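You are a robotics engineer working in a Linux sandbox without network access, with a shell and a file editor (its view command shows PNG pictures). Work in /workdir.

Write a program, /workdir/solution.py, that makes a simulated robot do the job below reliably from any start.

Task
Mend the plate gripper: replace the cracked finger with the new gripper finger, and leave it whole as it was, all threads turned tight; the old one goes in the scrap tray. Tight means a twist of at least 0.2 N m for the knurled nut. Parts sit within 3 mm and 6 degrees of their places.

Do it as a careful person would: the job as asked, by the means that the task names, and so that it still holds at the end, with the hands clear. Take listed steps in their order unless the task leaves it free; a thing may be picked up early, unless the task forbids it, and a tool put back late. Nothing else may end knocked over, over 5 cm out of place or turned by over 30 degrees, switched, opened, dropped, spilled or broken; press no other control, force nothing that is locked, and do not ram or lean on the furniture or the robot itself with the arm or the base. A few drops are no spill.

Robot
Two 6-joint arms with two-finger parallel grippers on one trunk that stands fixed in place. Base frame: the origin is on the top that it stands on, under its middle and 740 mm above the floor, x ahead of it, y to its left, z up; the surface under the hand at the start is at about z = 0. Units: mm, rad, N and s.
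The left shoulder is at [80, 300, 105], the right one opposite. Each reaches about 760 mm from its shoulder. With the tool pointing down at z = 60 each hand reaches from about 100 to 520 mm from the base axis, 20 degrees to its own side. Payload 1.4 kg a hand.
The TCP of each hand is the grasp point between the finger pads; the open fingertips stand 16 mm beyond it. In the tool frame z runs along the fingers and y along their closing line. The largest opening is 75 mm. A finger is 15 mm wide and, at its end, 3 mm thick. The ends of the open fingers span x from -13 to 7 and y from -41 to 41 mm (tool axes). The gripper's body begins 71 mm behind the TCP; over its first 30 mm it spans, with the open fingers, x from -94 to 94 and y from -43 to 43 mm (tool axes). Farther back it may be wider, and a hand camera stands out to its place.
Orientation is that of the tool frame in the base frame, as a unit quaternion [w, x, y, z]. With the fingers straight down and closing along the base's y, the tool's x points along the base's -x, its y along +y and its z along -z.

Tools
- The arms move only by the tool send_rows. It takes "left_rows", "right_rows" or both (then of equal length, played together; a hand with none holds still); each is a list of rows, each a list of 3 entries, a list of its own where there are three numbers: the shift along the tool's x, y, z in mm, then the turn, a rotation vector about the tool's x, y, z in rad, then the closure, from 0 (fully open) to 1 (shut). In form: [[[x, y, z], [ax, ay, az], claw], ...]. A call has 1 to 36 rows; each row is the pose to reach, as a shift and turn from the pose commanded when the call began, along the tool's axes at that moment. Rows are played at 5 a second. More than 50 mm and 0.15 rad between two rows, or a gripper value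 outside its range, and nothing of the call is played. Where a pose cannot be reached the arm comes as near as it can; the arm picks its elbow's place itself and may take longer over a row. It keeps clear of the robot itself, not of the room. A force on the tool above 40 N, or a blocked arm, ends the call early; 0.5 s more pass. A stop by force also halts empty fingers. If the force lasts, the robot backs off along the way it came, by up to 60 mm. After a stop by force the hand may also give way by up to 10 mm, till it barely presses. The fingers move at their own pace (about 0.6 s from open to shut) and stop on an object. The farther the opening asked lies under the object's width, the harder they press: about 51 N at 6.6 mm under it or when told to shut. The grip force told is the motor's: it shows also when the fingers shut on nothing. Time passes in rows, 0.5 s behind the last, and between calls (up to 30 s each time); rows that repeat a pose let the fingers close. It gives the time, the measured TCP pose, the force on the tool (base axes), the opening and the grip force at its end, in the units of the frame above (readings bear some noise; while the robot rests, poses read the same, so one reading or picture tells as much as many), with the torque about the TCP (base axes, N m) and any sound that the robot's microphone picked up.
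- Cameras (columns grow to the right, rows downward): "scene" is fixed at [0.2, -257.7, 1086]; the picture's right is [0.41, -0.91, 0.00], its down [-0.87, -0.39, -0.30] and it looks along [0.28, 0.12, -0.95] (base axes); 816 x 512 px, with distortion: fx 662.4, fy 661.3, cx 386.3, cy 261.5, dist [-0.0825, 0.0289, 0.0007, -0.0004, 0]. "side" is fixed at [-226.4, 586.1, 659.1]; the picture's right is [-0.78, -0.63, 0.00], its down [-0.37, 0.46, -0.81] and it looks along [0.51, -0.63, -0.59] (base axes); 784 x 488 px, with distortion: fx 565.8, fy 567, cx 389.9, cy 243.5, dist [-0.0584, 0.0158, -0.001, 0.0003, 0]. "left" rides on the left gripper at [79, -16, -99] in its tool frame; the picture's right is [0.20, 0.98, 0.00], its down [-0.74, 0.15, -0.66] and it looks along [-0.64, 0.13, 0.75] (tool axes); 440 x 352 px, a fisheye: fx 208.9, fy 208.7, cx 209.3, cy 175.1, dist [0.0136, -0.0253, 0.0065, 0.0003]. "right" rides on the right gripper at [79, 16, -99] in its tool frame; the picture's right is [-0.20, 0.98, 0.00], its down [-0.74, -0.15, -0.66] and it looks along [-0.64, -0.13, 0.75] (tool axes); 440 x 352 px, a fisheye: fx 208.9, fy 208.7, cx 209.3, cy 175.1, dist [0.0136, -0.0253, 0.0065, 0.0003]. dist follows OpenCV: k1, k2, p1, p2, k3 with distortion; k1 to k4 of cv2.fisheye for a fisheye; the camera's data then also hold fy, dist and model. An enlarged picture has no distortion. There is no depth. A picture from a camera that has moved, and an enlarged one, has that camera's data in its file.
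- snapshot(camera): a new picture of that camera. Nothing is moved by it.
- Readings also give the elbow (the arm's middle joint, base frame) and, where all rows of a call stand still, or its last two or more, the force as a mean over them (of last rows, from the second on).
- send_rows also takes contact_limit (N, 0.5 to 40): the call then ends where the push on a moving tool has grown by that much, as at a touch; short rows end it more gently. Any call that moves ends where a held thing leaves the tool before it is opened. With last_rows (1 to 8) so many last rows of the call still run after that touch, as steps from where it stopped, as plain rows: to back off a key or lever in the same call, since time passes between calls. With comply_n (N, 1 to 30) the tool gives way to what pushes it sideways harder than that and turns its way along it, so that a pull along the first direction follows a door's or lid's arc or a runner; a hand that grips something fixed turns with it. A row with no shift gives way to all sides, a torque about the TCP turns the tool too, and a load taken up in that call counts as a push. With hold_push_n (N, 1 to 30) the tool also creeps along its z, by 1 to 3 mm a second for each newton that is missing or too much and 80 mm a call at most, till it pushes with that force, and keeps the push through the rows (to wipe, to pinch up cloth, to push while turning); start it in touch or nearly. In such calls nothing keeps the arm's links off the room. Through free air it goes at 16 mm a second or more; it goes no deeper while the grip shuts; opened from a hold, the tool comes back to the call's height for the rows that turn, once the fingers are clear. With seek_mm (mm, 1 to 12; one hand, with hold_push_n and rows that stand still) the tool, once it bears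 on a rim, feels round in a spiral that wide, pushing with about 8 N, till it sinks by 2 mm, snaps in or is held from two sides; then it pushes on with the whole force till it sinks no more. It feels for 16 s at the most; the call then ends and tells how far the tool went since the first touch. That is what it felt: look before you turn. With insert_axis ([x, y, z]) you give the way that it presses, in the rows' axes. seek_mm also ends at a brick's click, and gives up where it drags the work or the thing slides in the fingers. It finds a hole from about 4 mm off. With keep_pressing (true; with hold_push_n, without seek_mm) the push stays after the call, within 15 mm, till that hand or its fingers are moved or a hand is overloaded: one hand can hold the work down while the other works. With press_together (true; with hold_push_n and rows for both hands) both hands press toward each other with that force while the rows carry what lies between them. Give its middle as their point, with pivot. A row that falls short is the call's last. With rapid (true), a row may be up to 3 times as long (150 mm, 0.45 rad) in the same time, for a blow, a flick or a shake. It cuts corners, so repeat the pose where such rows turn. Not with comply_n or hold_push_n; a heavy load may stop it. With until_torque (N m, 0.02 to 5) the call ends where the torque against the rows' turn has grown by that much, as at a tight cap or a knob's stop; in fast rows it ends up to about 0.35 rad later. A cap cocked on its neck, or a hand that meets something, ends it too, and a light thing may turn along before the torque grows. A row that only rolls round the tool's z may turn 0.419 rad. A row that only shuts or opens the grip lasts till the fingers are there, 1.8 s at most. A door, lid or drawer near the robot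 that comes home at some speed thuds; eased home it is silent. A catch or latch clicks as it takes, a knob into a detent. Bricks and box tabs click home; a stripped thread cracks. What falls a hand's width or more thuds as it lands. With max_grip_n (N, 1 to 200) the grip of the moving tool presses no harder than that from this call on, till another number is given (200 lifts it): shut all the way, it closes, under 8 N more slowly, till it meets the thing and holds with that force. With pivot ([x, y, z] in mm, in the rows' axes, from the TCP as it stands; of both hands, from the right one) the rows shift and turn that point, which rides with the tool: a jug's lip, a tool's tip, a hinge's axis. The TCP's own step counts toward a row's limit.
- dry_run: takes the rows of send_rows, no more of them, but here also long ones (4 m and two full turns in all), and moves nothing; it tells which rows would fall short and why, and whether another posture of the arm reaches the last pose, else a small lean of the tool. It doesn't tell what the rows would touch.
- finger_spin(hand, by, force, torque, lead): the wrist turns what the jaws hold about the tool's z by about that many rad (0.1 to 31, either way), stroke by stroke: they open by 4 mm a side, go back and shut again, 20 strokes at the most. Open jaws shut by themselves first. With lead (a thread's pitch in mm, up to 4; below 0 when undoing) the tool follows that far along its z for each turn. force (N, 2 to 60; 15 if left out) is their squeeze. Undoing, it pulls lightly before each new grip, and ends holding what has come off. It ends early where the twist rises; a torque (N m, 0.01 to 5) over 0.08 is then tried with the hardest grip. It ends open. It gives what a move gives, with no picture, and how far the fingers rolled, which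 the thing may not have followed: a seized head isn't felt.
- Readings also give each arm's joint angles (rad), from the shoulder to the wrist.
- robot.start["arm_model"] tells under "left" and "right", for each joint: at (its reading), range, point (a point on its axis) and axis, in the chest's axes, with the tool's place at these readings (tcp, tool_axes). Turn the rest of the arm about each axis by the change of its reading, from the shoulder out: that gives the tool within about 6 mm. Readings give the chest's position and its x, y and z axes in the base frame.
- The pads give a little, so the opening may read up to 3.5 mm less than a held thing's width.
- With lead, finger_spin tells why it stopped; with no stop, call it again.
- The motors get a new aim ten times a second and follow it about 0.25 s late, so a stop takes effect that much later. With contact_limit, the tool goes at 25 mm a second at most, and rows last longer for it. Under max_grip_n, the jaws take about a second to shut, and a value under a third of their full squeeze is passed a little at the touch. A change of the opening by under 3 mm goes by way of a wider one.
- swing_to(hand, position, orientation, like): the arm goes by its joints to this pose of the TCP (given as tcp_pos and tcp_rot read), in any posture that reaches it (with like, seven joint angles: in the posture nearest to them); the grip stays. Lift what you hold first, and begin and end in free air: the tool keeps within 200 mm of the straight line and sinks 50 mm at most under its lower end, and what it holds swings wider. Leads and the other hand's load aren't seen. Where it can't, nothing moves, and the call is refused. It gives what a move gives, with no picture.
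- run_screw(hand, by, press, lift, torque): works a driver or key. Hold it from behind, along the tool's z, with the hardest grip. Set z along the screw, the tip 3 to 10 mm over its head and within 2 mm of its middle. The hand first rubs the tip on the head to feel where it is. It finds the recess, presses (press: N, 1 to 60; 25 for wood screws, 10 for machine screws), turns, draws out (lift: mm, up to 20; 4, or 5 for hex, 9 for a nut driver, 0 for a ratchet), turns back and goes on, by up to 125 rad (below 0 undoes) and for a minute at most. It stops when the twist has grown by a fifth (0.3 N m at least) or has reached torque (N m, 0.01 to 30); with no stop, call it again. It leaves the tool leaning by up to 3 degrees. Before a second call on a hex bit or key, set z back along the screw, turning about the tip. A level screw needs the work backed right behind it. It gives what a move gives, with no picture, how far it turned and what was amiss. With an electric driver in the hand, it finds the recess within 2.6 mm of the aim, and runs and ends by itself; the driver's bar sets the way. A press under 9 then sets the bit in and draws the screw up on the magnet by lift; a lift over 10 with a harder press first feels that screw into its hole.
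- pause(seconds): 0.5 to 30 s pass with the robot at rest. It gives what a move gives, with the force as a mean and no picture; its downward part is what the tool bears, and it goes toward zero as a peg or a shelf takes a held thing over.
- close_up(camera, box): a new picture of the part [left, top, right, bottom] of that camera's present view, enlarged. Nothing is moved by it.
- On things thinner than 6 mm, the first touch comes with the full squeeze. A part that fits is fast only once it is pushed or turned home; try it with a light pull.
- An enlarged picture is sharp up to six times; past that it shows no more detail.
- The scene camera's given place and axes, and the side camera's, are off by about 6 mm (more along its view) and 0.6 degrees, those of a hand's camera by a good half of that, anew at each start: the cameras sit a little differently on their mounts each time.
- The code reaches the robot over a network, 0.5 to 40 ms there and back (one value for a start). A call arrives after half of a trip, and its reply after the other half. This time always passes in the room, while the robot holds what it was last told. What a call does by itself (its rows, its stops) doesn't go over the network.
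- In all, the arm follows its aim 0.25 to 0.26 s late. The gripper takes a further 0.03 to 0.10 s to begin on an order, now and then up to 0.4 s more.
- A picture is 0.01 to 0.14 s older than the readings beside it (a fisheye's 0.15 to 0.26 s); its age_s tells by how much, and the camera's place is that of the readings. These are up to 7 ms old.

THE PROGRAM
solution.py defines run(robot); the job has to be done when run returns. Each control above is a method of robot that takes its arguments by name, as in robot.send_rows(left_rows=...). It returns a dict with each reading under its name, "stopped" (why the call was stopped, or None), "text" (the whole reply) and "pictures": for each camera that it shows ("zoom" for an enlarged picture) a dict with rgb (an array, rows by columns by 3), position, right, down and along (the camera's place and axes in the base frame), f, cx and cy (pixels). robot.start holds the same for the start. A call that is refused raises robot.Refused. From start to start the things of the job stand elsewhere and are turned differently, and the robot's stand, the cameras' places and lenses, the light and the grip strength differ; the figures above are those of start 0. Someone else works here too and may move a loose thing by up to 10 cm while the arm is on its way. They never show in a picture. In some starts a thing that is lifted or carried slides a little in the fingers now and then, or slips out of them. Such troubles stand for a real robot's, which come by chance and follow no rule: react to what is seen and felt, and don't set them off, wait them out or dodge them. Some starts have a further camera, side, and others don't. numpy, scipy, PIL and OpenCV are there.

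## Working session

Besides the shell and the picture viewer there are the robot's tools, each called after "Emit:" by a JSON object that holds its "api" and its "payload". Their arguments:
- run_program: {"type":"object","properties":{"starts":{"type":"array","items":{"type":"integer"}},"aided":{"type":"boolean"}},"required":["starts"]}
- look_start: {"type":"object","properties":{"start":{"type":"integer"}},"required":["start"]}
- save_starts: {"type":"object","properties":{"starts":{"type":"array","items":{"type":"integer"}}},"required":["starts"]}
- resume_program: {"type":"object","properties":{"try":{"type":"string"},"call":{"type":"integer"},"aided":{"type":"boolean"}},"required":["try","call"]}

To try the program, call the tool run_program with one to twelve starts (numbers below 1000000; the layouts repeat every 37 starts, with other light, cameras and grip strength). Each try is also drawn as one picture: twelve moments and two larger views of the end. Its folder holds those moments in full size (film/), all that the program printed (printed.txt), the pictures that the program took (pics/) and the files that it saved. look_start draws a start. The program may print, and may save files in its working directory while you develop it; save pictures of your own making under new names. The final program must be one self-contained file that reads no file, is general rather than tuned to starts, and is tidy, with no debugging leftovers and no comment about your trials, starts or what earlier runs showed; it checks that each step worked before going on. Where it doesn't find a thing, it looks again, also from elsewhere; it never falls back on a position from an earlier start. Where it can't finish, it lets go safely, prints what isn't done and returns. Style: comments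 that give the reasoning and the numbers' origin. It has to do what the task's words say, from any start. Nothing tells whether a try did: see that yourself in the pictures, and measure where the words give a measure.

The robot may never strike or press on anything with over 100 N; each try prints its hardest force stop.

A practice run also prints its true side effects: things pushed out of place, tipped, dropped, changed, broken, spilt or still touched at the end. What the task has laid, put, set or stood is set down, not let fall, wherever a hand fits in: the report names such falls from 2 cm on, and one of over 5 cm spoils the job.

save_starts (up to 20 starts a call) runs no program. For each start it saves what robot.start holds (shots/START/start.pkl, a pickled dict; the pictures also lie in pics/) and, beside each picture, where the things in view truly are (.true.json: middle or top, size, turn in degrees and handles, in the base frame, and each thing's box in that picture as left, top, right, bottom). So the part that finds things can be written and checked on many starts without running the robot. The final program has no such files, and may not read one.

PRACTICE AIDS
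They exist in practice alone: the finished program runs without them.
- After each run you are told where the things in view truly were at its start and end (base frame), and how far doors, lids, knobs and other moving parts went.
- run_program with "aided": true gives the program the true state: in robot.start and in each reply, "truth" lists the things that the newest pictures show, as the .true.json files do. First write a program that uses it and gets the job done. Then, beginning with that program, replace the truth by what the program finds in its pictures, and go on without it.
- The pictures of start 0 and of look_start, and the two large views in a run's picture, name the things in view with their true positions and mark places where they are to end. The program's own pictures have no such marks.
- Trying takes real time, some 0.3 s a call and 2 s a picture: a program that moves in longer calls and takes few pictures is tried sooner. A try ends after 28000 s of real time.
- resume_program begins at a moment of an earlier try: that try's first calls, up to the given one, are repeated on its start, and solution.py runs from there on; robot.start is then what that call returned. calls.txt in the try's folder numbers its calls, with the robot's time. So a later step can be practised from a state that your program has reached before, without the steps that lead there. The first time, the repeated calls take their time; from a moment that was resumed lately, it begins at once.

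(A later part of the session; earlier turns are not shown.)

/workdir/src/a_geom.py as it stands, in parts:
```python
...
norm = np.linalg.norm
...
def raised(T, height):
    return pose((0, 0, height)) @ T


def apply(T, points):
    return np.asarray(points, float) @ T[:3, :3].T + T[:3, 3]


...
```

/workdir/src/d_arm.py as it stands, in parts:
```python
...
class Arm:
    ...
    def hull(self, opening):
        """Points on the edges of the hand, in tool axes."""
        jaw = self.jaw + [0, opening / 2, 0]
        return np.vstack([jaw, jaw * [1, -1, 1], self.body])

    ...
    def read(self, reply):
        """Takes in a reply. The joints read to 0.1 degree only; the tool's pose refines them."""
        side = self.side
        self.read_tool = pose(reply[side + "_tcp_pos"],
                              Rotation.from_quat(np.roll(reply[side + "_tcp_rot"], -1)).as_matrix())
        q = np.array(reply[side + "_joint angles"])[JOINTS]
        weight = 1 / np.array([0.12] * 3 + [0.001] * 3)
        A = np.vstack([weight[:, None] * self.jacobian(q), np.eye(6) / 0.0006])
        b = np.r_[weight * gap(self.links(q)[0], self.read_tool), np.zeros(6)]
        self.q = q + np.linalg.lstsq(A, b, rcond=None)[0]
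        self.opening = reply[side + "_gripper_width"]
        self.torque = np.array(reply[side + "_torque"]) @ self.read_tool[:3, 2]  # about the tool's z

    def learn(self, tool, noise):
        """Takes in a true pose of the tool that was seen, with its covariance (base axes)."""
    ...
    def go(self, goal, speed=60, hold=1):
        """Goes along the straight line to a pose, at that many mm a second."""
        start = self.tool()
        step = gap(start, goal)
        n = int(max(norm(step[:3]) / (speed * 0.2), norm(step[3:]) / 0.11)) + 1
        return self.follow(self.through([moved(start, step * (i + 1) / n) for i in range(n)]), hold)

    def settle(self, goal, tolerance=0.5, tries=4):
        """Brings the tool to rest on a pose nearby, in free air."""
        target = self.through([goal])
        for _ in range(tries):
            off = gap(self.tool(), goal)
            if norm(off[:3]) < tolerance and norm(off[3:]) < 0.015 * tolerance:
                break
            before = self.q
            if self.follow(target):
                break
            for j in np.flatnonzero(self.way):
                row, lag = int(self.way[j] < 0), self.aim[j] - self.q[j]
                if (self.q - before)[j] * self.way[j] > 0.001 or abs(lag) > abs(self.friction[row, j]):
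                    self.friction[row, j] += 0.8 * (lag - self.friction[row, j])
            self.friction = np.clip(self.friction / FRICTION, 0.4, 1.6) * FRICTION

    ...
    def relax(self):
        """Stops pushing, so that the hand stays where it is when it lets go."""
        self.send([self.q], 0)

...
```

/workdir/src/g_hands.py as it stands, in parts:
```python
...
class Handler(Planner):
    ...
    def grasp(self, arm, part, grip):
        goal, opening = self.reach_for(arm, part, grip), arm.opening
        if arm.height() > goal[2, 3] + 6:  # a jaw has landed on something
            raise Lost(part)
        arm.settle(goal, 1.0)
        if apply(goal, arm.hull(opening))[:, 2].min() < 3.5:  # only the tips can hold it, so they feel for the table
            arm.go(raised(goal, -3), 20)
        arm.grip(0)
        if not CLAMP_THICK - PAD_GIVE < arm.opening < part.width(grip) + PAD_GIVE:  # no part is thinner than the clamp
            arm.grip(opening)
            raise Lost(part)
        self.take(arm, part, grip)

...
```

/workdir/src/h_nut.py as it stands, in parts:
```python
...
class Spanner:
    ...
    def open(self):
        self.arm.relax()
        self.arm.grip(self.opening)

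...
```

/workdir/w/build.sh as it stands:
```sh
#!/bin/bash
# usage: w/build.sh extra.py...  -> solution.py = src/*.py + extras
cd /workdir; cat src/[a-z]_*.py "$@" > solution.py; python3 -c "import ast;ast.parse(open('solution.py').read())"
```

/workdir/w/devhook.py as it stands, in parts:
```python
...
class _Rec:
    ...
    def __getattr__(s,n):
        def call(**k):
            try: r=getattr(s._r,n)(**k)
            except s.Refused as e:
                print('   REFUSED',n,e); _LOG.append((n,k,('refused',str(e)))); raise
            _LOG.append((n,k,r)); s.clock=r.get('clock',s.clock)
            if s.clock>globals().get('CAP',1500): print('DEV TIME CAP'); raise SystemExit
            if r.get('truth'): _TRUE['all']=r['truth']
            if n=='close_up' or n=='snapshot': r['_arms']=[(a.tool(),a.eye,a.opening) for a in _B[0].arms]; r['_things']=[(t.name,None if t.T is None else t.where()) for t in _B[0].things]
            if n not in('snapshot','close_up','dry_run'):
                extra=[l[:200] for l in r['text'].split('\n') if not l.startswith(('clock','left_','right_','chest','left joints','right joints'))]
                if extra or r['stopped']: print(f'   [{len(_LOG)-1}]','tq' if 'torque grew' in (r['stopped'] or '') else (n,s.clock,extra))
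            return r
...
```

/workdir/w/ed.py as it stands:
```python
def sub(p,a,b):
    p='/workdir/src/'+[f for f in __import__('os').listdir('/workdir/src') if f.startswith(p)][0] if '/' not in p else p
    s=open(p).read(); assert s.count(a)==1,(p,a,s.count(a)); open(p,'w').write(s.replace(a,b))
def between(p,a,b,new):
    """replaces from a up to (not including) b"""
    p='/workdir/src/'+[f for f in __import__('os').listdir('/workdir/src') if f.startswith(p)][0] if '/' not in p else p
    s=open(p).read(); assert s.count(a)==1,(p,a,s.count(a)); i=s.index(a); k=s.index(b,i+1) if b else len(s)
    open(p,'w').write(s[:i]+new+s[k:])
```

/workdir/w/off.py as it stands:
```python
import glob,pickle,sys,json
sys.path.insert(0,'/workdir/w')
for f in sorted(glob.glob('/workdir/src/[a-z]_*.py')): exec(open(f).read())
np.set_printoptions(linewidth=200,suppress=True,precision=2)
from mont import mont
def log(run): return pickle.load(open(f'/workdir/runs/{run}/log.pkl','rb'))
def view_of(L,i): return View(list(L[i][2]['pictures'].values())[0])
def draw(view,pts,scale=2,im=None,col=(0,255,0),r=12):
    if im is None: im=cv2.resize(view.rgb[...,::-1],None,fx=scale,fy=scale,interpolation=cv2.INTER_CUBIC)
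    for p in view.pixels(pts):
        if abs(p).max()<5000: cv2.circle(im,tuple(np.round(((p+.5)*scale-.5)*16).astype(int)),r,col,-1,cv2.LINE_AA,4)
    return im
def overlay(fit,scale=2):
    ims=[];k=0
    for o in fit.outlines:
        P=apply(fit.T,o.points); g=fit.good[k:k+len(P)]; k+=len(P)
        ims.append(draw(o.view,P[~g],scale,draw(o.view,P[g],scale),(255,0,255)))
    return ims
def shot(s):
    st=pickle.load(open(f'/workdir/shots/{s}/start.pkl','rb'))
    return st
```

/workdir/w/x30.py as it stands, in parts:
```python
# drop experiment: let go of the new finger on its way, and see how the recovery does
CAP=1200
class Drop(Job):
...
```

```bash
cd /workdir && cat > /tmp/e2.py <<'E'
exec(open('/workdir/w/ed.py').read())
sub('d_','''# about the tool's z
''','''# about the tool's z
        self.pressing = reply[side + "_contact_force"][2] > 11  # downward; in free air friction shows as up to 7 N
''')
sub('d_','''        """Brings the tool to rest on a pose nearby, in free air."""''','''        """Brings the tool to rest on a pose nearby, unless it presses on something."""''')
sub('d_','''            if norm(off[:3]) < tolerance and norm(off[3:]) < 0.015 * tolerance:''','''            if self.pressing or norm(off[:3]) < tolerance and norm(off[3:]) < 0.015 * tolerance:''')
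sub('g_','''        if apply(goal, arm.hull(opening))[:, 2].min() < 3.5:  # only the tips can hold it, so they feel for the table
            arm.go(raised(goal, -3), 20)
''','''        # Where only the jaws' tips can hold it, they feel for the table; they must not bear on it as they shut.
        if apply(goal, arm.hull(opening))[:, 2].min() < 3.5 and not arm.pressing:
            arm.go(raised(goal, -3), 20)
        if arm.pressing:
            arm.relax()
''')
E
python3 /tmp/e2.py && grep -n "settle" src/*.py && sed -i 's/^CAP=1200/CAP=1000/' w/x30.py && w/build.sh && (seq 0 36 | grep -vx 7 | xargs -P 2 -n 3 python3 w/mock.py | cut -c1-140)
```

```text
src/d_arm.py:202:    def settle(self, goal, tolerance=0.5, tries=4):
src/g_hands.py:54:        arm.settle(goal, 1.0)
0 ok 7s [-1.4, 1.4] knu:r3.8 knu>r cla>r cra>l new>r cla>r knu>r knu:r3.8 oth:l2.7 
3 ok 12s [-1.4, -0.0] knu:l3.0 knu>l cla>lp0.3 cra>lp0.3 new>lp0.5 cla>lp0.3 knu>l knu:l3.0 oth:l2.7 
1 ok 6s [-1.4, 1.4] knu:r3.9 knu>r cla>r cra>rp0.3 new>r cla>r knu>r knu:r3.9 oth:r3.8 
4 ok 5s [-1.4, 1.4] knu:r3.9 knu>r cla>r cra>r new>r cla>r knu>r knu:r3.9 oth:r3.8 
2 ok 6s [-1.4, 1.4] knu:r3.8 knu>r cla>r cra>l new>r cla>r knu>r knu:r3.8 oth:l2.8 
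5 ok 7s [-1.4, 1.4] knu:r3.8 knu>r cla>r cra>l new>r cla>r knu>r knu:r3.8 oth:l2.7 
6 ok 6s [-1.4, 1.4] knu:r3.9 knu>r cla>r cra>lp0.3 new>r cla>r knu>r knu:r3.9 oth:r3.8 
10 ok 6s [-1.4, 1.4] knu:r3.9 knu>r cla>r cra>lp0.3 new>rp0.2 cla>r knu>r knu:r3.9 oth:r3.8 
8 ok 6s [-1.4, 1.4] knu:r3.9 knu>r cla>r cra>rp0.3 new>r cla>r knu>r knu:r3.9 oth:r3.8 
9 ok 5s [-1.4, 1.4] knu:r3.9 knu>r cla>r cra>rp0.3 new>r cla>r knu>r knu:r3.9 oth:r3.8 
11 ok 7s [-1.4, 1.4] knu:r3.8 knu>r cla>r cra>l new>r cla>r knu>r knu:r3.8 oth:l2.7 
13 ok 6s [-1.4, 1.4] knu:r3.8 knu>r cla>r cra>l new>r cla>r knu>r knu:r3.8 oth:l2.8 
12 ok 5s [-1.4, 1.4] knu:r3.9 knu>r cla>r cra>r new>r cla>r knu>r knu:r3.9 oth:r3.8 
14 ok 6s [-1.4, 1.4] knu:r3.9 knu>r cla>r cra>rp0.3 new>r cla>r knu>r knu:r3.9 oth:r3.8 
16 ok 7s [-1.4, 1.4] knu:r3.9 knu>r cla>r cra>l new>r cla>r knu>r knu:r3.9 oth:l2.6 
15 ok 7s [-1.4, 1.4] knu:r3.8 knu>r cla>r cra>l new>r cla>r knu>r knu:r3.8 oth:l2.8 
17 ok 7s [-1.4, 1.4] knu:r3.9 knu>r cla>r cra>lp0.3 new>r cla>r knu>r knu:r3.9 oth:r3.8 
18 ok 6s [-1.4, 1.4] knu:r3.9 knu>r cla>r cra>rp0.3 new>r cla>r knu>r knu:r3.9 oth:r3.8 
19 ok 7s [-1.4, 1.4] knu:r3.8 knu>r cla>r cra>l new>r cla>r knu>r knu:r3.8 oth:l2.7 
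20 ok 6s [-1.4, 1.4] knu:r3.9 knu>r cla>r cra>lp0.3 new>r cla>r knu>r knu:r3.9 oth:r3.8 
22 ok 6s [-1.4, 1.4] knu:r3.9 knu>r cla>r cra>l new>r cla>r knu>r knu:r3.9 oth:r3.8 
21 ok 6s [-1.4, 1.4] knu:r3.9 knu>r cla>r cra>rp0.3 new>r cla>r knu>r knu:r3.9 oth:r3.9 
23 ok 7s [-1.4, 1.4] knu:r3.9 knu>r cla>r cra>l new>r cla>r knu>r knu:r3.9 oth:l2.6 
25 ok 5s [-1.4, 1.4] knu:r3.9 knu>r cla>r cra>r new>r cla>r knu>r knu:r3.9 oth:r3.8 
24 ok 8s [-1.4, 1.4] knu:r3.9 knu>r cla>l cra>l new>r cla>l knu>r knu:r3.9 oth:l2.6 
26 ok 6s [-1.4, 1.4] knu:r3.9 knu>r cla>r cra>lp0.3 new>r cla>r knu>r knu:r3.9 oth:r3.8 
28 ok 8s [-1.4, 1.4] knu:r3.8 knu>r cla>l cra>l new>l cla>l knu>l knu:r3.8 oth:l2.7 
27 ok 6s [-1.4, 1.4] knu:r3.8 knu>r cla>r cra>l new>r cla>r knu>r knu:r3.8 oth:l2.8 
29 ok 6s [-1.4, 1.4] knu:r3.9 knu>r cla>r cra>lp0.3 new>r cla>r knu>r knu:r3.9 oth:r3.8 
31 ok 6s [-1.4, 1.4] knu:r3.8 knu>r cla>r cra>l new>r cla>r knu>r knu:r3.8 oth:l2.8 
30 ok 7s [-1.4, 1.4] knu:r3.8 knu>r cla>r cra>l new>r cla>r knu>r knu:r3.8 oth:l2.7 
32 ok 7s [-1.4, 1.4] knu:r3.8 knu>r cla>r cra>l new>r cla>r knu>r knu:r3.8 oth:l2.7 
33 ok 9s [-1.4, 1.4] knu:r3.8 knu>r cla>r cra>l new>r cla>r knu>r knu:r3.8 oth:l2.7 
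34 ok 10s [-1.4, 1.4] knu:r3.9 knu>r cla>r cra>l new>rp0.2 cla>r knu>r knu:r3.9 oth:l2.6 
35 ok 10s [-1.4, 1.4] knu:r3.8 knu>r cla>r cra>l new>r cla>r knu>r knu:r3.8 oth:l2.7 
36 ok 6s [-1.4, 1.4] knu:r3.9 knu>r cla>r cra>l new>r cla>r knu>r knu:r3.9 oth:r3.8 
```

```bash
cd /workdir && w/build.sh w/devhook.py w/trace.py && cat w/sm.py
```

```text
import sys,re,glob
# compact summary of runs
for d in sys.argv[1:]:
    for d in sorted(glob.glob('/workdir/runs/'+d+('*' if 'start' not in d else ''))):
        print('=====',d.split('/')[-1]); out=[]; line=''
        for l in open(d+'/trace.txt' if __import__('os').path.exists(d+'/trace.txt') else d+'/printed.txt'):
            l=l.rstrip().replace('array','').replace('np.','').replace('knurled ','')
            m=re.match(r'\s+fit(\d+) \[\d+\] (\w+) (.*?) ?(\d\.\d\d)/(\d+)',l)
            if m:
                if m[2] in('locate','measure','calibrate_eye') and float(m[4])<{'locate':.55,'measure':.58,'calibrate_eye':.85}[m[2]]: line+=' {%s %s%s %s}'%(m[1],m[2][:3],m[3][:5],m[4])
                continue
            if re.match(r'> (pick|lay|insert)|  widest|    swing',l): continue
            if l.startswith('> '):
                if line: print(line)
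                line=l[2:]; continue
            m=re.match(r"  plan .*?\('(\w+)', '(\w+)'",l)
            if m: line+=' '+m[1][0]+('' if m[2]=='final' else '(relay)'); continue
            m=re.match(r"  (lower|seated) .*?: \((\w+),.*?\(\[(.*?)\]\)",l)
            if m: line+=' %s%s[%s]'%(m[1][:2],'' if m[2].startswith('True') else '!FALSE',' '.join('%.1f'%float(x) for x in m[3].split(',')[:3])); continue
            m=re.match(r"  tighten .*?: (.*)",l)
            if m: line+=' T'+m[1]; continue
            if l.endswith('] tq'): continue
            line+=' | '+re.sub(r"\('send_rows', |stopped in |; the commanded pose.*|the held thing ",'',re.sub(r'\s+',' ',l))[:170]
        print(line)
```

Emit:
{"api": "run_program", "payload": {"starts": [39,40,43,48,55,58,59,61,64,65,72,73], "aided": true}}

```text
start 39: the program ran to its end; ended at 492 s after 338 calls; force stops 0; side effects: none; picture: runs/040_start39/film.png
truly, at the start (base frame, mm): gripper finger middle [257.0, 108.0, 42.0], turned 90.0 degrees; finger clamp middle [307.0, 108.0, 52.0], turned -90.0 degrees; gripper finger middle [241.0, -104.0, 23.0], turned -102.0 degrees; finger clamp middle [307.0, -8.0, 52.0], turned -90.0 degrees; knurled nut middle [318.0, 108.0, 65.0], turned -90.0 degrees; knurled nut middle [318.0, -8.0, 65.0], turned -90.0 degrees; cracked finger middle [257.0, -8.0, 42.0], turned -90.0 degrees; scrap top [298.0, 275.0, 4.0], turned -107.0 degrees; scrap tray middle [298.0, 275.0, 15.0], turned -107.0 degrees; leaflet middle [595.0, -216.0, 133.0], turned -96.0 degrees; spares rest middle [242.0, -104.0, 9.0], turned -102.0 degrees
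truly, at the end (base frame, mm): gripper finger middle [257.0, 108.0, 42.0], turned 90.0 degrees; finger clamp middle [307.0, 108.0, 52.0], turned -90.0 degrees; gripper finger middle [256.0, -8.0, 42.0], turned -90.0 degrees; finger clamp middle [307.0, -8.0, 52.0], turned -91.0 degrees; knurled nut middle [318.0, 108.0, 65.0], turned -90.0 degrees; knurled nut middle [318.0, -8.0, 71.0], turned 17.0 degrees; cracked finger middle [299.0, 276.0, 10.0], turned -107.0 degrees; scrap top [297.0, 275.0, 4.0], turned -107.0 degrees; scrap tray middle [297.0, 275.0, 15.0], turned -107.0 degrees
Not done: the knurled nut is not known to be tight; the other knurled nut is not known to

start 40: the program ran to its end; ended at 753 s after 486 calls; force stops 0; side effects: none; picture: runs/040_start40/film.png
truly, at the start (base frame, mm): gripper finger middle [379.0, 34.0, 42.0], turned -135.0 degrees; finger clamp middle [343.0, 70.0, 52.0], turned 45.0 degrees; gripper finger middle [576.0, 91.0, 23.0], turned 43.0 degrees; finger clamp middle [425.0, 152.0, 52.0], turned 45.0 degrees; knurled nut middle [335.0, 78.0, 65.0], turned 45.0 degrees; knurled nut middle [417.0, 160.0, 65.0], turned 45.0 degrees; cracked finger middle [461.0, 116.0, 42.0], turned 45.0 degrees; scrap top [218.0, 27.0, 4.0], turned 62.0 degrees; leaflet middle [453.0, 511.0, 133.0], turned 32.0 degrees; spares rest middle [575.0, 92.0, 9.0], turned 43.0 degrees; scrap tray middle [218.0, 27.0, 15.0], turned 62.0 degrees
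truly, at the end (base frame, mm): gripper finger middle [379.0, 34.0, 42.0], turned -135.0 degrees; finger clamp middle [343.0, 70.0, 52.0], turned 45.0 degrees; gripper finger middle [461.0, 116.0, 42.0], turned 44.0 degrees; finger clamp middle [425.0, 152.0, 52.0], turned 44.0 degrees; knurled nut middle [335.0, 78.0, 65.0], turned 24.0 degrees; knurled nut middle [417.0, 160.0, 65.0], turned 104.0 degrees; cracked finger middle [214.0, 25.0, 10.0], turned 62.0 degrees; scrap top [214.0, 20.0, 4.0], turned 63.0 degrees; leaflet middle [453.0, 511.0, 133.0], turned 32.0 degrees; scrap tray middle [214.0, 20.0, 15.0], turned 63.0 degrees; spares rest middle [575.0, 92.0, 9.0], turned 43.0 degrees
The plate gripper is mended.

start 43: the program ran to its end; ended at 720 s after 439 calls; force stops 0; side effects: none; picture: runs/040_start43/film.png
truly, at the start (base frame, mm): gripper finger middle [257.0, 8.0, 42.0], turned 90.0 degrees; finger clamp middle [307.0, 8.0, 52.0], turned -90.0 degrees; gripper finger middle [388.0, -216.0, 23.0], turned -97.0 degrees; finger clamp middle [307.0, -108.0, 52.0], turned -90.0 degrees; knurled nut middle [318.0, 8.0, 65.0], turned -90.0 degrees; knurled nut middle [318.0, -108.0, 65.0], turned -90.0 degrees; cracked finger middle [257.0, -108.0, 42.0], turned -90.0 degrees; scrap top [305.0, 167.0, 4.0], turned -107.0 degrees; spares rest middle [390.0, -216.0, 9.0], turned -97.0 degrees; scrap tray middle [305.0, 167.0, 15.0], turned -107.0 degrees; leaflet middle [600.0, -250.0, 133.0], turned -85.0 degrees
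truly, at the end (base frame, mm): gripper finger middle [257.0, 8.0, 42.0], turned 90.0 degrees; finger clamp middle [307.0, 8.0, 52.0], turned -90.0 degrees; gripper finger middle [256.0, -108.0, 42.0], turned -90.0 degrees; finger clamp middle [307.0, -108.0, 52.0], turned -90.0 degrees; knurled nut middle [318.0, 8.0, 65.0], turned -111.0 degrees; knurled nut middle [318.0, -108.0, 65.0], turned -142.0 degrees; cracked finger middle [304.0, 165.0, 10.0], turned -106.0 degrees; scrap top [303.0, 159.0, 4.0], turned -107.0 degrees; scrap tray middle [303.0, 159.0, 15.0], turned -107.0 degrees
The plate gripper is mended.

start 48: the program ran to its end; ended at 754 s after 455 calls; force stops 0; side effects: none; picture: runs/040_start48/film.png
truly, at the start (base frame, mm): gripper finger middle [207.0, 108.0, 42.0], turned 90.0 degrees; finger clamp middle [257.0, 108.0, 52.0], turned -90.0 degrees; gripper finger middle [114.0, -94.0, 23.0], turned -94.0 degrees; finger clamp middle [257.0, -8.0, 52.0], turned -90.0 degrees; knurled nut middle [268.0, 108.0, 65.0], turned -90.0 degrees; knurled nut middle [268.0, -8.0, 65.0], turned -90.0 degrees; cracked finger middle [207.0, -8.0, 42.0], turned -90.0 degrees; scrap top [265.0, 225.0, 4.0], turned -92.0 degrees; leaflet middle [532.0, -112.0, 133.0], turned -103.0 degrees; scrap tray middle [265.0, 225.0, 15.0], turned -92.0 degrees; spares rest middle [116.0, -95.0, 9.0], turned -94.0 degrees
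truly, at the end (base frame, mm): gripper finger middle [207.0, 108.0, 42.0], turned 90.0 degrees; finger clamp middle [257.0, 108.0, 52.0], turned -90.0 degrees; gripper finger middle [206.0, -8.0, 42.0], turned -90.0 degrees; finger clamp middle [257.0, -8.0, 52.0], turned -90.0 degrees; knurled nut middle [268.0, 108.0, 65.0], turned -111.0 degrees; knurled nut middle [268.0, -8.0, 65.0], turned -155.0 degrees; cracked finger middle [268.0, 222.0, 10.0], turned -91.0 degrees; scrap top [264.0, 218.0, 4.0], turned -92.0 degrees; scrap tray middle [264.0, 218.0, 15.0], turned -92.0 degrees; spares rest middle [116.0, -95.0, 9.0], turned -94.0 degrees
The plate gripper is mended.

start 55: the program ran to its end; ended at 765 s after 437 calls; force stops 0; side effects: none; picture: runs/040_start55/film.png
truly, at the start (base frame, mm): gripper finger middle [257.0, 8.0, 42.0], turned 90.0 degrees; finger clamp middle [307.0, 8.0, 52.0], turned -90.0 degrees; gripper finger middle [165.0, -178.0, 23.0], turned -112.0 degrees; finger clamp middle [307.0, -108.0, 52.0], turned -90.0 degrees; knurled nut middle [318.0, 8.0, 65.0], turned -90.0 degrees; knurled nut middle [318.0, -108.0, 65.0], turned -90.0 degrees; cracked finger middle [257.0, -108.0, 42.0], turned -90.0 degrees; scrap top [217.0, 164.0, 4.0], turned -115.0 degrees; leaflet middle [586.0, -241.0, 133.0], turned -98.0 degrees; scrap tray middle [217.0, 164.0, 15.0], turned -115.0 degrees; spares rest middle [166.0, -179.0, 9.0], turned -112.0 degrees
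truly, at the end (base frame, mm): gripper finger middle [257.0, 8.0, 42.0], turned 90.0 degrees; finger clamp middle [307.0, 8.0, 52.0], turned -90.0 degrees; gripper finger middle [256.0, -109.0, 42.0], turned -89.0 degrees; finger clamp middle [307.0, -108.0, 52.0], turned -90.0 degrees; knurled nut middle [318.0, 8.0, 65.0], turned -113.0 degrees; knurled nut middle [318.0, -108.0, 65.0], turned 74.0 degrees; cracked finger middle [214.0, 161.0, 10.0], turned -116.0 degrees; scrap top [214.0, 156.0, 4.0], turned -115.0 degrees; spares rest middle [166.0, -179.0, 9.0], turned -112.0 degrees; scrap tray middle [214.0, 156.0, 15.0], turned -115.0 degrees
The plate gripper is mended.

start 58: the program ran to its end; ended at 741 s after 417 calls; force stops 1, the hardest at 40 N; side effects: none; picture: runs/040_start58/film.png
truly, at the start (base frame, mm): gripper finger middle [157.0, -42.0, 42.0], turned 90.0 degrees; finger clamp middle [207.0, -42.0, 52.0], turned -90.0 degrees; gripper finger middle [312.0, -261.0, 23.0], turned -103.0 degrees; finger clamp middle [207.0, -158.0, 52.0], turned -90.0 degrees; knurled nut middle [218.0, -42.0, 65.0], turned -90.0 degrees; knurled nut middle [218.0, -158.0, 65.0], turned -90.0 degrees; cracked finger middle [157.0, -158.0, 42.0], turned -90.0 degrees; scrap top [191.0, 141.0, 4.0], turned -60.0 degrees; leaflet middle [529.0, -362.0, 133.0], turned -92.0 degrees; spares rest middle [314.0, -261.0, 9.0], turned -103.0 degrees; scrap tray middle [191.0, 141.0, 15.0], turned -60.0 degrees
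truly, at the end (base frame, mm): gripper finger middle [157.0, -42.0, 42.0], turned 90.0 degrees; finger clamp middle [207.0, -42.0, 52.0], turned -90.0 degrees; gripper finger middle [156.0, -158.0, 42.0], turned -90.0 degrees; finger clamp middle [207.0, -158.0, 52.0], turned -91.0 degrees; knurled nut middle [218.0, -42.0, 65.0], turned -112.0 degrees; knurled nut middle [218.0, -158.0, 65.0], turned 76.0 degrees; cracked finger middle [191.0, 133.0, 10.0], turned -60.0 degrees; scrap top [193.0, 134.0, 4.0], turned -60.0 degrees; spares rest middle [314.0, -261.0, 9.0], turned -103.0 degrees; scrap tray middle [193.0, 134.0, 15.0], turned -60.0 degrees
Not done: the other knurled nut is not known to be tight

start 59: the program ran to its end; ended at 741 s after 433 calls; force stops 0; side effects: none; picture: runs/040_start59/film.png
truly, at the start (base frame, mm): gripper finger middle [207.0, 8.0, 42.0], turned 90.0 degrees; finger clamp middle [257.0, 8.0, 52.0], turned -90.0 degrees; gripper finger middle [275.0, -216.0, 23.0], turned -90.0 degrees; finger clamp middle [257.0, -108.0, 52.0], turned -90.0 degrees; knurled nut middle [268.0, 8.0, 65.0], turned -90.0 degrees; knurled nut middle [268.0, -108.0, 65.0], turned -90.0 degrees; cracked finger middle [207.0, -108.0, 42.0], turned -90.0 degrees; scrap top [242.0, 148.0, 4.0], turned -76.0 degrees; leaflet middle [528.0, -241.0, 133.0], turned -102.0 degrees; spares rest middle [276.0, -216.0, 9.0], turned -90.0 degrees; scrap tray middle [242.0, 148.0, 15.0], turned -76.0 degrees
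truly, at the end (base frame, mm): gripper finger middle [207.0, 8.0, 42.0], turned 90.0 degrees; finger clamp middle [257.0, 8.0, 52.0], turned -90.0 degrees; gripper finger middle [206.0, -109.0, 42.0], turned -89.0 degrees; finger clamp middle [257.0, -108.0, 52.0], turned -88.0 degrees; knurled nut middle [268.0, 8.0, 65.0], turned -111.0 degrees; knurled nut middle [268.0, -108.0, 65.0], turned 63.0 degrees; cracked finger middle [236.0, 155.0, 10.0], turned -76.0 degrees; scrap top [240.0, 155.0, 4.0], turned -76.0 degrees; spares rest middle [276.0, -216.0, 9.0], turned -90.0 degrees; scrap tray middle [240.0, 155.0, 15.0], turned -76.0 degrees
The plate gripper is mended.

start 61: the program ran to its end; ended at 95 s after 31 calls; force stops 0; side effects: none; picture: runs/040_start61/film.png
truly, at the start (base frame, mm): gripper finger middle [207.0, 58.0, 42.0], turned 90.0 degrees; finger clamp middle [257.0, 58.0, 52.0], turned -90.0 degrees; gripper finger middle [199.0, -123.0, 23.0], turned -91.0 degrees; finger clamp middle [257.0, -58.0, 52.0], turned -90.0 degrees; knurled nut middle [268.0, 58.0, 65.0], turned -90.0 degrees; knurled nut middle [268.0, -58.0, 65.0], turned -90.0 degrees; cracked finger middle [207.0, -58.0, 42.0], turned -90.0 degrees; scrap top [289.0, 208.0, 4.0], turned -113.0 degrees; leaflet middle [433.0, -341.0, 133.0], turned -94.0 degrees; scrap tray middle [289.0, 208.0, 15.0], turned -113.0 degrees; spares rest middle [201.0, -123.0, 9.0], turned -91.0 degrees
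truly, at the end (base frame, mm): gripper finger middle [207.0, 58.0, 42.0], turned 90.0 degrees; finger clamp middle [257.0, 58.0, 52.0], turned -90.0 degrees; gripper finger middle [199.0, -123.0, 23.0], turned -91.0 degrees; finger clamp middle [257.0, -58.0, 52.0], turned -90.0 degrees; knurled nut middle [268.0, 58.0, 65.0], turned -90.0 degrees; knurled nut middle [268.0, -58.0, 65.0], turned -90.0 degrees; cracked finger middle [207.0, -58.0, 42.0], turned -90.0 degrees; scrap top [289.0, 208.0, 4.0], turned -113.0 degrees; leaflet middle [433.0, -341.0, 133.0], turned -94.0 degrees; scrap tray middle [289.0, 208.0, 15.0], turned -113.0 degrees; spares rest middle [201.0, -123.0, 9.0], turned -91.0 degrees
Not done: the cracked finger is not in the tray; the new finger is not fitted; the clamp i

start 64: the program ran to its end; ended at 757 s after 455 calls; force stops 0; side effects: none; picture: runs/040_start64/film.png
truly, at the start (base frame, mm): gripper finger middle [257.0, 108.0, 42.0], turned 90.0 degrees; finger clamp middle [307.0, 108.0, 52.0], turned -90.0 degrees; gripper finger middle [358.0, -111.0, 23.0], turned -129.0 degrees; finger clamp middle [307.0, -8.0, 52.0], turned -90.0 degrees; knurled nut middle [318.0, 108.0, 65.0], turned -90.0 degrees; knurled nut middle [318.0, -8.0, 65.0], turned -90.0 degrees; cracked finger middle [257.0, -8.0, 42.0], turned -90.0 degrees; scrap top [402.0, 222.0, 4.0], turned -106.0 degrees; scrap tray middle [402.0, 222.0, 15.0], turned -106.0 degrees; leaflet middle [613.0, -271.0, 133.0], turned -95.0 degrees; spares rest middle [359.0, -112.0, 9.0], turned -129.0 degrees
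truly, at the end (base frame, mm): gripper finger middle [257.0, 108.0, 42.0], turned 90.0 degrees; finger clamp middle [307.0, 108.0, 52.0], turned -90.0 degrees; gripper finger middle [256.0, -9.0, 42.0], turned -89.0 degrees; finger clamp middle [307.0, -8.0, 52.0], turned -89.0 degrees; knurled nut middle [318.0, 108.0, 65.0], turned -111.0 degrees; knurled nut middle [318.0, -8.0, 65.0], turned 167.0 degrees; cracked finger middle [399.0, 221.0, 10.0], turned -103.0 degrees; scrap top [399.0, 216.0, 4.0], turned -104.0 degrees; scrap tray middle [399.0, 216.0, 15.0], turned -104.0 degrees
The plate gripper is mended.

start 65: the program ran to its end; ended at 798 s after 479 calls; force stops 0; side effects: none; picture: runs/040_start65/film.png
truly, at the start (base frame, mm): gripper finger middle [157.0, 158.0, 42.0], turned 90.0 degrees; finger clamp middle [207.0, 158.0, 52.0], turned -90.0 degrees; gripper finger middle [167.0, -82.0, 23.0], turned -120.0 degrees; finger clamp middle [207.0, 42.0, 52.0], turned -90.0 degrees; knurled nut middle [218.0, 158.0, 65.0], turned -90.0 degrees; knurled nut middle [218.0, 42.0, 65.0], turned -90.0 degrees; cracked finger middle [157.0, 42.0, 42.0], turned -90.0 degrees; scrap top [262.0, 303.0, 4.0], turned -94.0 degrees; scrap tray middle [262.0, 303.0, 15.0], turned -94.0 degrees; leaflet middle [453.0, -179.0, 133.0], turned -100.0 degrees; spares rest middle [169.0, -83.0, 9.0], turned -120.0 degrees
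truly, at the end (base frame, mm): gripper finger middle [157.0, 158.0, 42.0], turned 90.0 degrees; finger clamp middle [207.0, 158.0, 52.0], turned -90.0 degrees; gripper finger middle [156.0, 42.0, 42.0], turned -90.0 degrees; finger clamp middle [207.0, 42.0, 52.0], turned 90.0 degrees; knurled nut middle [218.0, 158.0, 65.0], turned -111.0 degrees; knurled nut middle [218.0, 42.0, 65.0], turned -12.0 degrees; cracked finger middle [259.0, 303.0, 10.0], turned -95.0 degrees; scrap top [262.0, 304.0, 4.0], turned -94.0 degrees; scrap tray middle [262.0, 304.0, 15.0], turned -94.0 degrees
The plate gripper is mended.

start 72: the program ran to its end; ended at 786 s after 458 calls; force stops 0; side effects: none; picture: runs/040_start72/film.png
truly, at the start (base frame, mm): gripper finger middle [207.0, 108.0, 42.0], turned 90.0 degrees; finger clamp middle [257.0, 108.0, 52.0], turned -90.0 degrees; gripper finger middle [206.0, -119.0, 23.0], turned -123.0 degrees; finger clamp middle [257.0, -8.0, 52.0], turned -90.0 degrees; knurled nut middle [268.0, 108.0, 65.0], turned -90.0 degrees; knurled nut middle [268.0, -8.0, 65.0], turned -90.0 degrees; cracked finger middle [207.0, -8.0, 42.0], turned -90.0 degrees; scrap top [361.0, 268.0, 4.0], turned -61.0 degrees; scrap tray middle [361.0, 268.0, 15.0], turned -61.0 degrees; spares rest middle [207.0, -120.0, 9.0], turned -123.0 degrees; leaflet middle [509.0, -106.0, 133.0], turned -111.0 degrees
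truly, at the end (base frame, mm): gripper finger middle [207.0, 108.0, 42.0], turned 90.0 degrees; finger clamp middle [257.0, 108.0, 52.0], turned -90.0 degrees; gripper finger middle [206.0, -8.0, 42.0], turned -90.0 degrees; finger clamp middle [257.0, -8.0, 52.0], turned -90.0 degrees; knurled nut middle [268.0, 108.0, 65.0], turned -111.0 degrees; knurled nut middle [268.0, -8.0, 65.0], turned -98.0 degrees; cracked finger middle [361.0, 266.0, 10.0], turned -61.0 degrees; scrap top [365.0, 261.0, 4.0], turned -61.0 degrees; scrap tray middle [365.0, 261.0, 15.0], turned -61.0 degrees; spares rest middle [207.0, -120.0, 9.0], turned -123.0 degrees
The plate gripper is mended.

start 73: the program ran to its end; ended at 736 s after 432 calls; force stops 0; side effects: none; picture: runs/040_start73/film.png
truly, at the start (base frame, mm): gripper finger middle [157.0, 8.0, 42.0], turned 90.0 degrees; finger clamp middle [207.0, 8.0, 52.0], turned -90.0 degrees; gripper finger middle [223.0, -233.0, 23.0], turned -90.0 degrees; finger clamp middle [207.0, -108.0, 52.0], turned -90.0 degrees; knurled nut middle [218.0, 8.0, 65.0], turned -90.0 degrees; knurled nut middle [218.0, -108.0, 65.0], turned -90.0 degrees; cracked finger middle [157.0, -108.0, 42.0], turned -90.0 degrees; scrap top [237.0, 180.0, 4.0], turned -73.0 degrees; spares rest middle [224.0, -233.0, 9.0], turned -90.0 degrees; leaflet middle [451.0, -390.0, 133.0], turned -96.0 degrees; scrap tray middle [237.0, 180.0, 15.0], turned -73.0 degrees
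truly, at the end (base frame, mm): gripper finger middle [157.0, 8.0, 42.0], turned 90.0 degrees; finger clamp middle [207.0, 8.0, 52.0], turned -90.0 degrees; gripper finger middle [156.0, -107.0, 42.0], turned -90.0 degrees; finger clamp middle [207.0, -108.0, 52.0], turned -91.0 degrees; knurled nut middle [218.0, 8.0, 65.0], turned -111.0 degrees; knurled nut middle [218.0, -108.0, 65.0], turned 76.0 degrees; cracked finger middle [236.0, 178.0, 10.0], turned -72.0 degrees; scrap top [238.0, 172.0, 4.0], turned -73.0 degrees; spares rest middle [224.0, -233.0, 9.0], turned -90.0 degrees; scrap tray middle [238.0, 172.0, 15.0], turned -73.0 degrees; leaflet middle [451.0, -390.0, 133.0], turned -96.0 degrees
The plate gripper is mended.
```

```bash
cd /workdir; python3 w/sm.py 040_start39 040_start58 040_start61 040_start65 | cut -c1-420
```

```text
===== 040_start39
survey  t=0
undo_nut  t=29.9
set_aside nut t=223.3 r
set_aside clamp t=235.7 r
scrap  t=267.5 l
put_on new finger t=316.9 r lo[0.8 -0.1 28.1] lo[-0.0 -0.2 0.1] se[-0.1 -0.2 0.1]
put_on clamp t=365.4 r lo[0.2 -0.3 13.7] lo[-0.9 0.7 1.6] se[-0.3 0.1 1.1]
put_on nut t=422.5 r lo[0.4 -0.1 5.8] se[0.0 -0.0 6.0]
do_up_nut  t=470.8 | !! Trouble ['the left hand has no free way'] in do_up_nut travel t 480.8
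review  t=480.8
do_up_nut  t=480.8 | !! Trouble ['the left hand has no free way'] in do_up_nut travel t 484.8
review  t=484.8
do_up_nut  t=484.8 | !! Trouble ['the left hand has no free way'] in do_up_nut travel t 488.6
review  t=488.6
do_up_nut  t=488.6 | !! Trouble ['the left hand has no free way'] in do_up_nut travel t 492.0 | Stopped: the left hand has no free way
stand_down  t=492.0 |  undone : ([([-3.63, 0.54, -1.05, -0. , -0.01, 0. ]), ([ 1.37, 3.01, -0.89, 0.01, -0.01, -0. ])], ([325.5, -2.2, 0. ]), float64(0.6)) |  undone : ([([-3.63, 0.54, -1.05, -0. , -0.01, 0. ]), ([ 1.37, 3.01, -0.89, 0.01, -0.01, -0. ])], ([325.5, -2.2, 0. ]), float64(0.6)) | Not done: the nut is not known to be tight; the other nut is not known to be tight | t 492.0 | calls 338 cpu 71
===== 040_start58
survey  t=0
undo_nut  t=74.0
set_aside nut t=272.3 r
set_aside clamp t=285.4 r
scrap  t=316.4 r
put_on new finger t=354.4 r lo[-0.3 0.0 24.5] lo[-0.2 0.4 0.2] se[-0.2 0.1 0.1]
put_on clamp t=400.2 r lo[-0.5 -0.1 12.7] |  [234] 434.3, ['stops so far: 1, the hardest at 40 N', 'row 7 (right hand): the force on the tool passed its limit at 40 N (the readings are from after the stop) |  [235] ('swing_to', 435.0, ['stops so far: 1, the hardest at 40 N']) |  [236] ('pause', 436.0, ['stops so far: 1, the hardest at 40 N']) lo[-0.8 0.0 1.0] |  [239] 437.4, ['stops so far: 1, the hardest at 40 N']) 
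put_on nut t=441.3 r |  [245] 443.2, ['stops so far: 1, the hardest at 40 N']) |  [246] 446.9, ['stops so far: 1, the hardest at 40 N']) |  [247] ('pause', 447.9, ['stops so far: 1, the hardest at 40 N']) |  [250] 449.5, ['stops so far: 1, the hardest at 40 N']) |  [251] 451.0, ['stops so far: 1, the hardest at 40 N']) |  [252] 452.1, ['stops so far: 1, the hardest at 40 N']) |  [253] 453.2, ['stops so far: 1, the ha
do_up_nut  t=478.4 |  [279] 480.8, ['stops so far: 1, the hardest at 40 N']) |  [280] 488.2, ['stops so far: 1, the hardest at 40 N']) |  [281] ('pause', 489.2, ['stops so far: 1, the hardest at 40 N']) |  [283] 497.7, ['stops so far: 1, the hardest at 40 N']) |  [284] 499.2, ['stops so far: 1, the hardest at 40 N']) |  [285] ('pause', 500.2, ['stops so far: 1, the hardest at 40 N']) |  [287] ('pause', 501.6, ['stops
check_other_nut  t=705.3 |  [394] 708.6, ['stops so far: 1, the hardest at 40 N']) |  [395] 711.5, ['stops so far: 1, the hardest at 40 N']) |  [396] ('pause', 712.5, ['stops so far: 1, the hardest at 40 N']) |  [398] ('pause', 713.8, ['stops so far: 1, the hardest at 40 N']) |  [401] 716.0, ['stops so far: 1, the hardest at 40 N']) |  [402] ('pause', 717.0, ['stops so far: 1, the hardest at 40 N']) |  [404] 718.6, [
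review  t=726.2 |  [411] 727.9, ['stops so far: 1, the hardest at 40 N']) |  [412] 735.8, ['stops so far: 1, the hardest at 40 N']) |  [413] 740.1, ['stops so far: 1, the hardest at 40 N'])
stand_down  t=740.1 |  undone : ([([15.25, -6.01, -1.4 , -0. , -0.02, -0. ]), ([0., 0., 0., 0., 0., 0.])], ([ 225.4, -166.5, 0. ]), float64(0.4)) |  undone : ([([15.25, -6.01, -1.4 , -0. , -0.02, -0. ]), ([0., 0., 0., 0., 0., 0.])], ([ 225.4, -166.5, 0. ]), float64(0.4)) | Not done: the other nut is not known to be tight | t 740.1 | calls 417 cpu 141
===== 040_start61
survey  t=0 | !! Trouble ['the new finger was not found'] in survey look_for t 75.7 | Stopped: the new finger was not found
stand_down  t=75.7 |  undone : ([([0., 0., 0., 0., 0., 0.]), ([0., 0., 0., 0., 0., 0.])], ([282. , -54.7, 0. ]), float64(0.1)) |  undone : ([([0., 0., 0., 0., 0., 0.]), ([0., 0., 0., 0., 0., 0.])], ([282. , -54.7, 0. ]), float64(0.1)) | Not done: the cracked finger is not in the tray; the new finger is not fitted; the clamp is not fitted; the nut is not known to be tight; the other nut is not known to be | t 94.8 | c
===== 040_start65
survey  t=0
undo_nut  t=36.1
set_aside nut t=232.9 r
set_aside clamp t=245.1 l | !! Trouble ['the left hand has no free way'] in lay travel t 274.5
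review  t=274.5
set_aside clamp t=284.5 l
scrap  t=297.7 l {039 meascrap 0.57}
put_on new finger t=335.3 l lo[0.3 0.8 24.6] lo[-0.3 0.3 0.2] se[-0.2 0.1 1.1]
put_on clamp t=378.6 l {065 meaclamp 0.24} {066 meaclamp 0.27} | !! Lost ['clamp'] in pick expect t 388.6
review  t=388.6 |  find_part clamp : (True, (([256., 480., 5.]), ([ 1., 0., -99.])), ([260.0, 474.0, 5.0], -9.0, 0))
put_on clamp t=393.9 l(relay) l lo[0.1 0.9 15.4] lo[-0.8 1.0 1.8] se[-0.1 0.4 0.9]
put_on nut t=474.1 l lo[-0.7 1.1 6.7] se[-0.0 0.4 6.0]
do_up_nut  t=516.5 T0.02 h5.6 T0.06 h5.0 T0.02 h4.4 T0.04 h3.9 T0.01 h3.3 T0.03 h2.7 T0.06 h2.1 T0.03 h1.5 T0.06 h1.0 T0.03 h0.4 T0.43 h0.1 T0.48 h0.1 se[0.1 -0.0 -0.8]
check_other_nut  t=753.1 T0.31 h0.0
review  t=790.3
stand_down  t=796.7 |  undone : ([([-0.59, 2.36, 0.75, -0.01, -0. , 0. ]), ([ 2.44, 10.09, -1.79, 0. , -0.01, -0. ])], ([214.5, 49.5, 0. ]), float64(0.1)) | The plate gripper is mended. | t 796.7 | calls 479 cpu 88
```

```bash
cd /workdir && sed -i "s/'left joints','right joints'))/'left joints','right joints','stops so far'))/" w/devhook.py && sed -i "s/^            l=l.rstrip().replace('array','')/            if 'stops so far' in l and 'stopped' not in l and 'heard' not in l or 'undone :' in l: continue\n            l=l.rstrip().replace('array','')/" w/sm.py && cat runs/040_start61/trace.txt | cut -c1-120 | sed 's/d \[0. 0. 0.\] \[0. 0. 0.\]//' | head -40; ls runs/040_start61 runs/040_start61/pics | head -70 | tr '\n' ' '
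```

```text
> survey  t=0
   fit001 [6] hunt plate gripper 0.81/445 
   fit002 [8] hunt leaflet 1.00/110 
   fit003 [12] hunt scrap tray 0.80/301 
   fit004 [14] hunt spares rest 0.50/103 
   fit005 [15] hunt spares rest 0.17/28 
   fit006 [16] hunt spares rest 0.18/30 
   fit007 [20] hunt spares rest 0.50/103 
   fit008 [21] hunt spares rest 0.17/29 
   fit009 [22] hunt spares rest 0.28/47 
   fit010 [26] hunt spares rest 0.50/103 
   fit011 [27] hunt spares rest 0.24/39 
   fit012 [28] hunt spares rest 0.04/4 
   fit013 [29] hunt spares rest 0.13/14 
!! Trouble ['the new finger was not found'] in survey look_for t 75.7
Stopped: the new finger was not found
> stand_down  t=75.7
  undone : ([array([0., 0., 0., 0., 0., 0.]), array([0., 0., 0., 0., 0., 0.])], array([282. , -54.7,   0. ]), np.float64
  undone : ([array([0., 0., 0., 0., 0., 0.]), array([0., 0., 0., 0., 0., 0.])], array([282. , -54.7,   0. ]), np.float64
Not done: the cracked finger is not in the tray; the new finger is not fitted; the clamp is not fitted; the knurled nut 
t 94.8
calls 31 cpu 60
runs/040_start61: cal.pkl calls.txt film film.png fit001.jpg fit002.jpg fit003.jpg fit004.jpg fit005.jpg fit006.jpg fit007.jpg fit008.jpg fit009.jpg fit010.jpg fit011.jpg fit012.jpg fit013.jpg log.pkl pics printed.txt solution.py trace.txt  runs/040_start61/pics: 000_left.json 000_left.png 000_right.json 000_right.png 000_scene.json 000_scene.png 000_side.json 000_side.png 005_scene.json 005_scene.png 006_zoom.json 006_zoom.png 007_scene.json 007_scene.png 008_zoom.json 008_zoom.png 012_scene.json 012_scene.png 013_zoom.json 013_zoom.png 014_scene.json 014_scene.png 015_zoom.json 015_zoom.png 016_zoom.json 016_zoom.png 017_zoom.json 017_zoom.png 022_scene.json 022_scene.png 023_zoom.json 023_zoom.png 024_zoom.json 024_zoom.png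 025_zoom.json 025_zoom.png 030_scene.json 030_scene.png 031_zoom.json 031_zoom.png 032_zoom.json 032_zoom.png 033_zoom.json 033_zoom.png 035_zoom.json 
```

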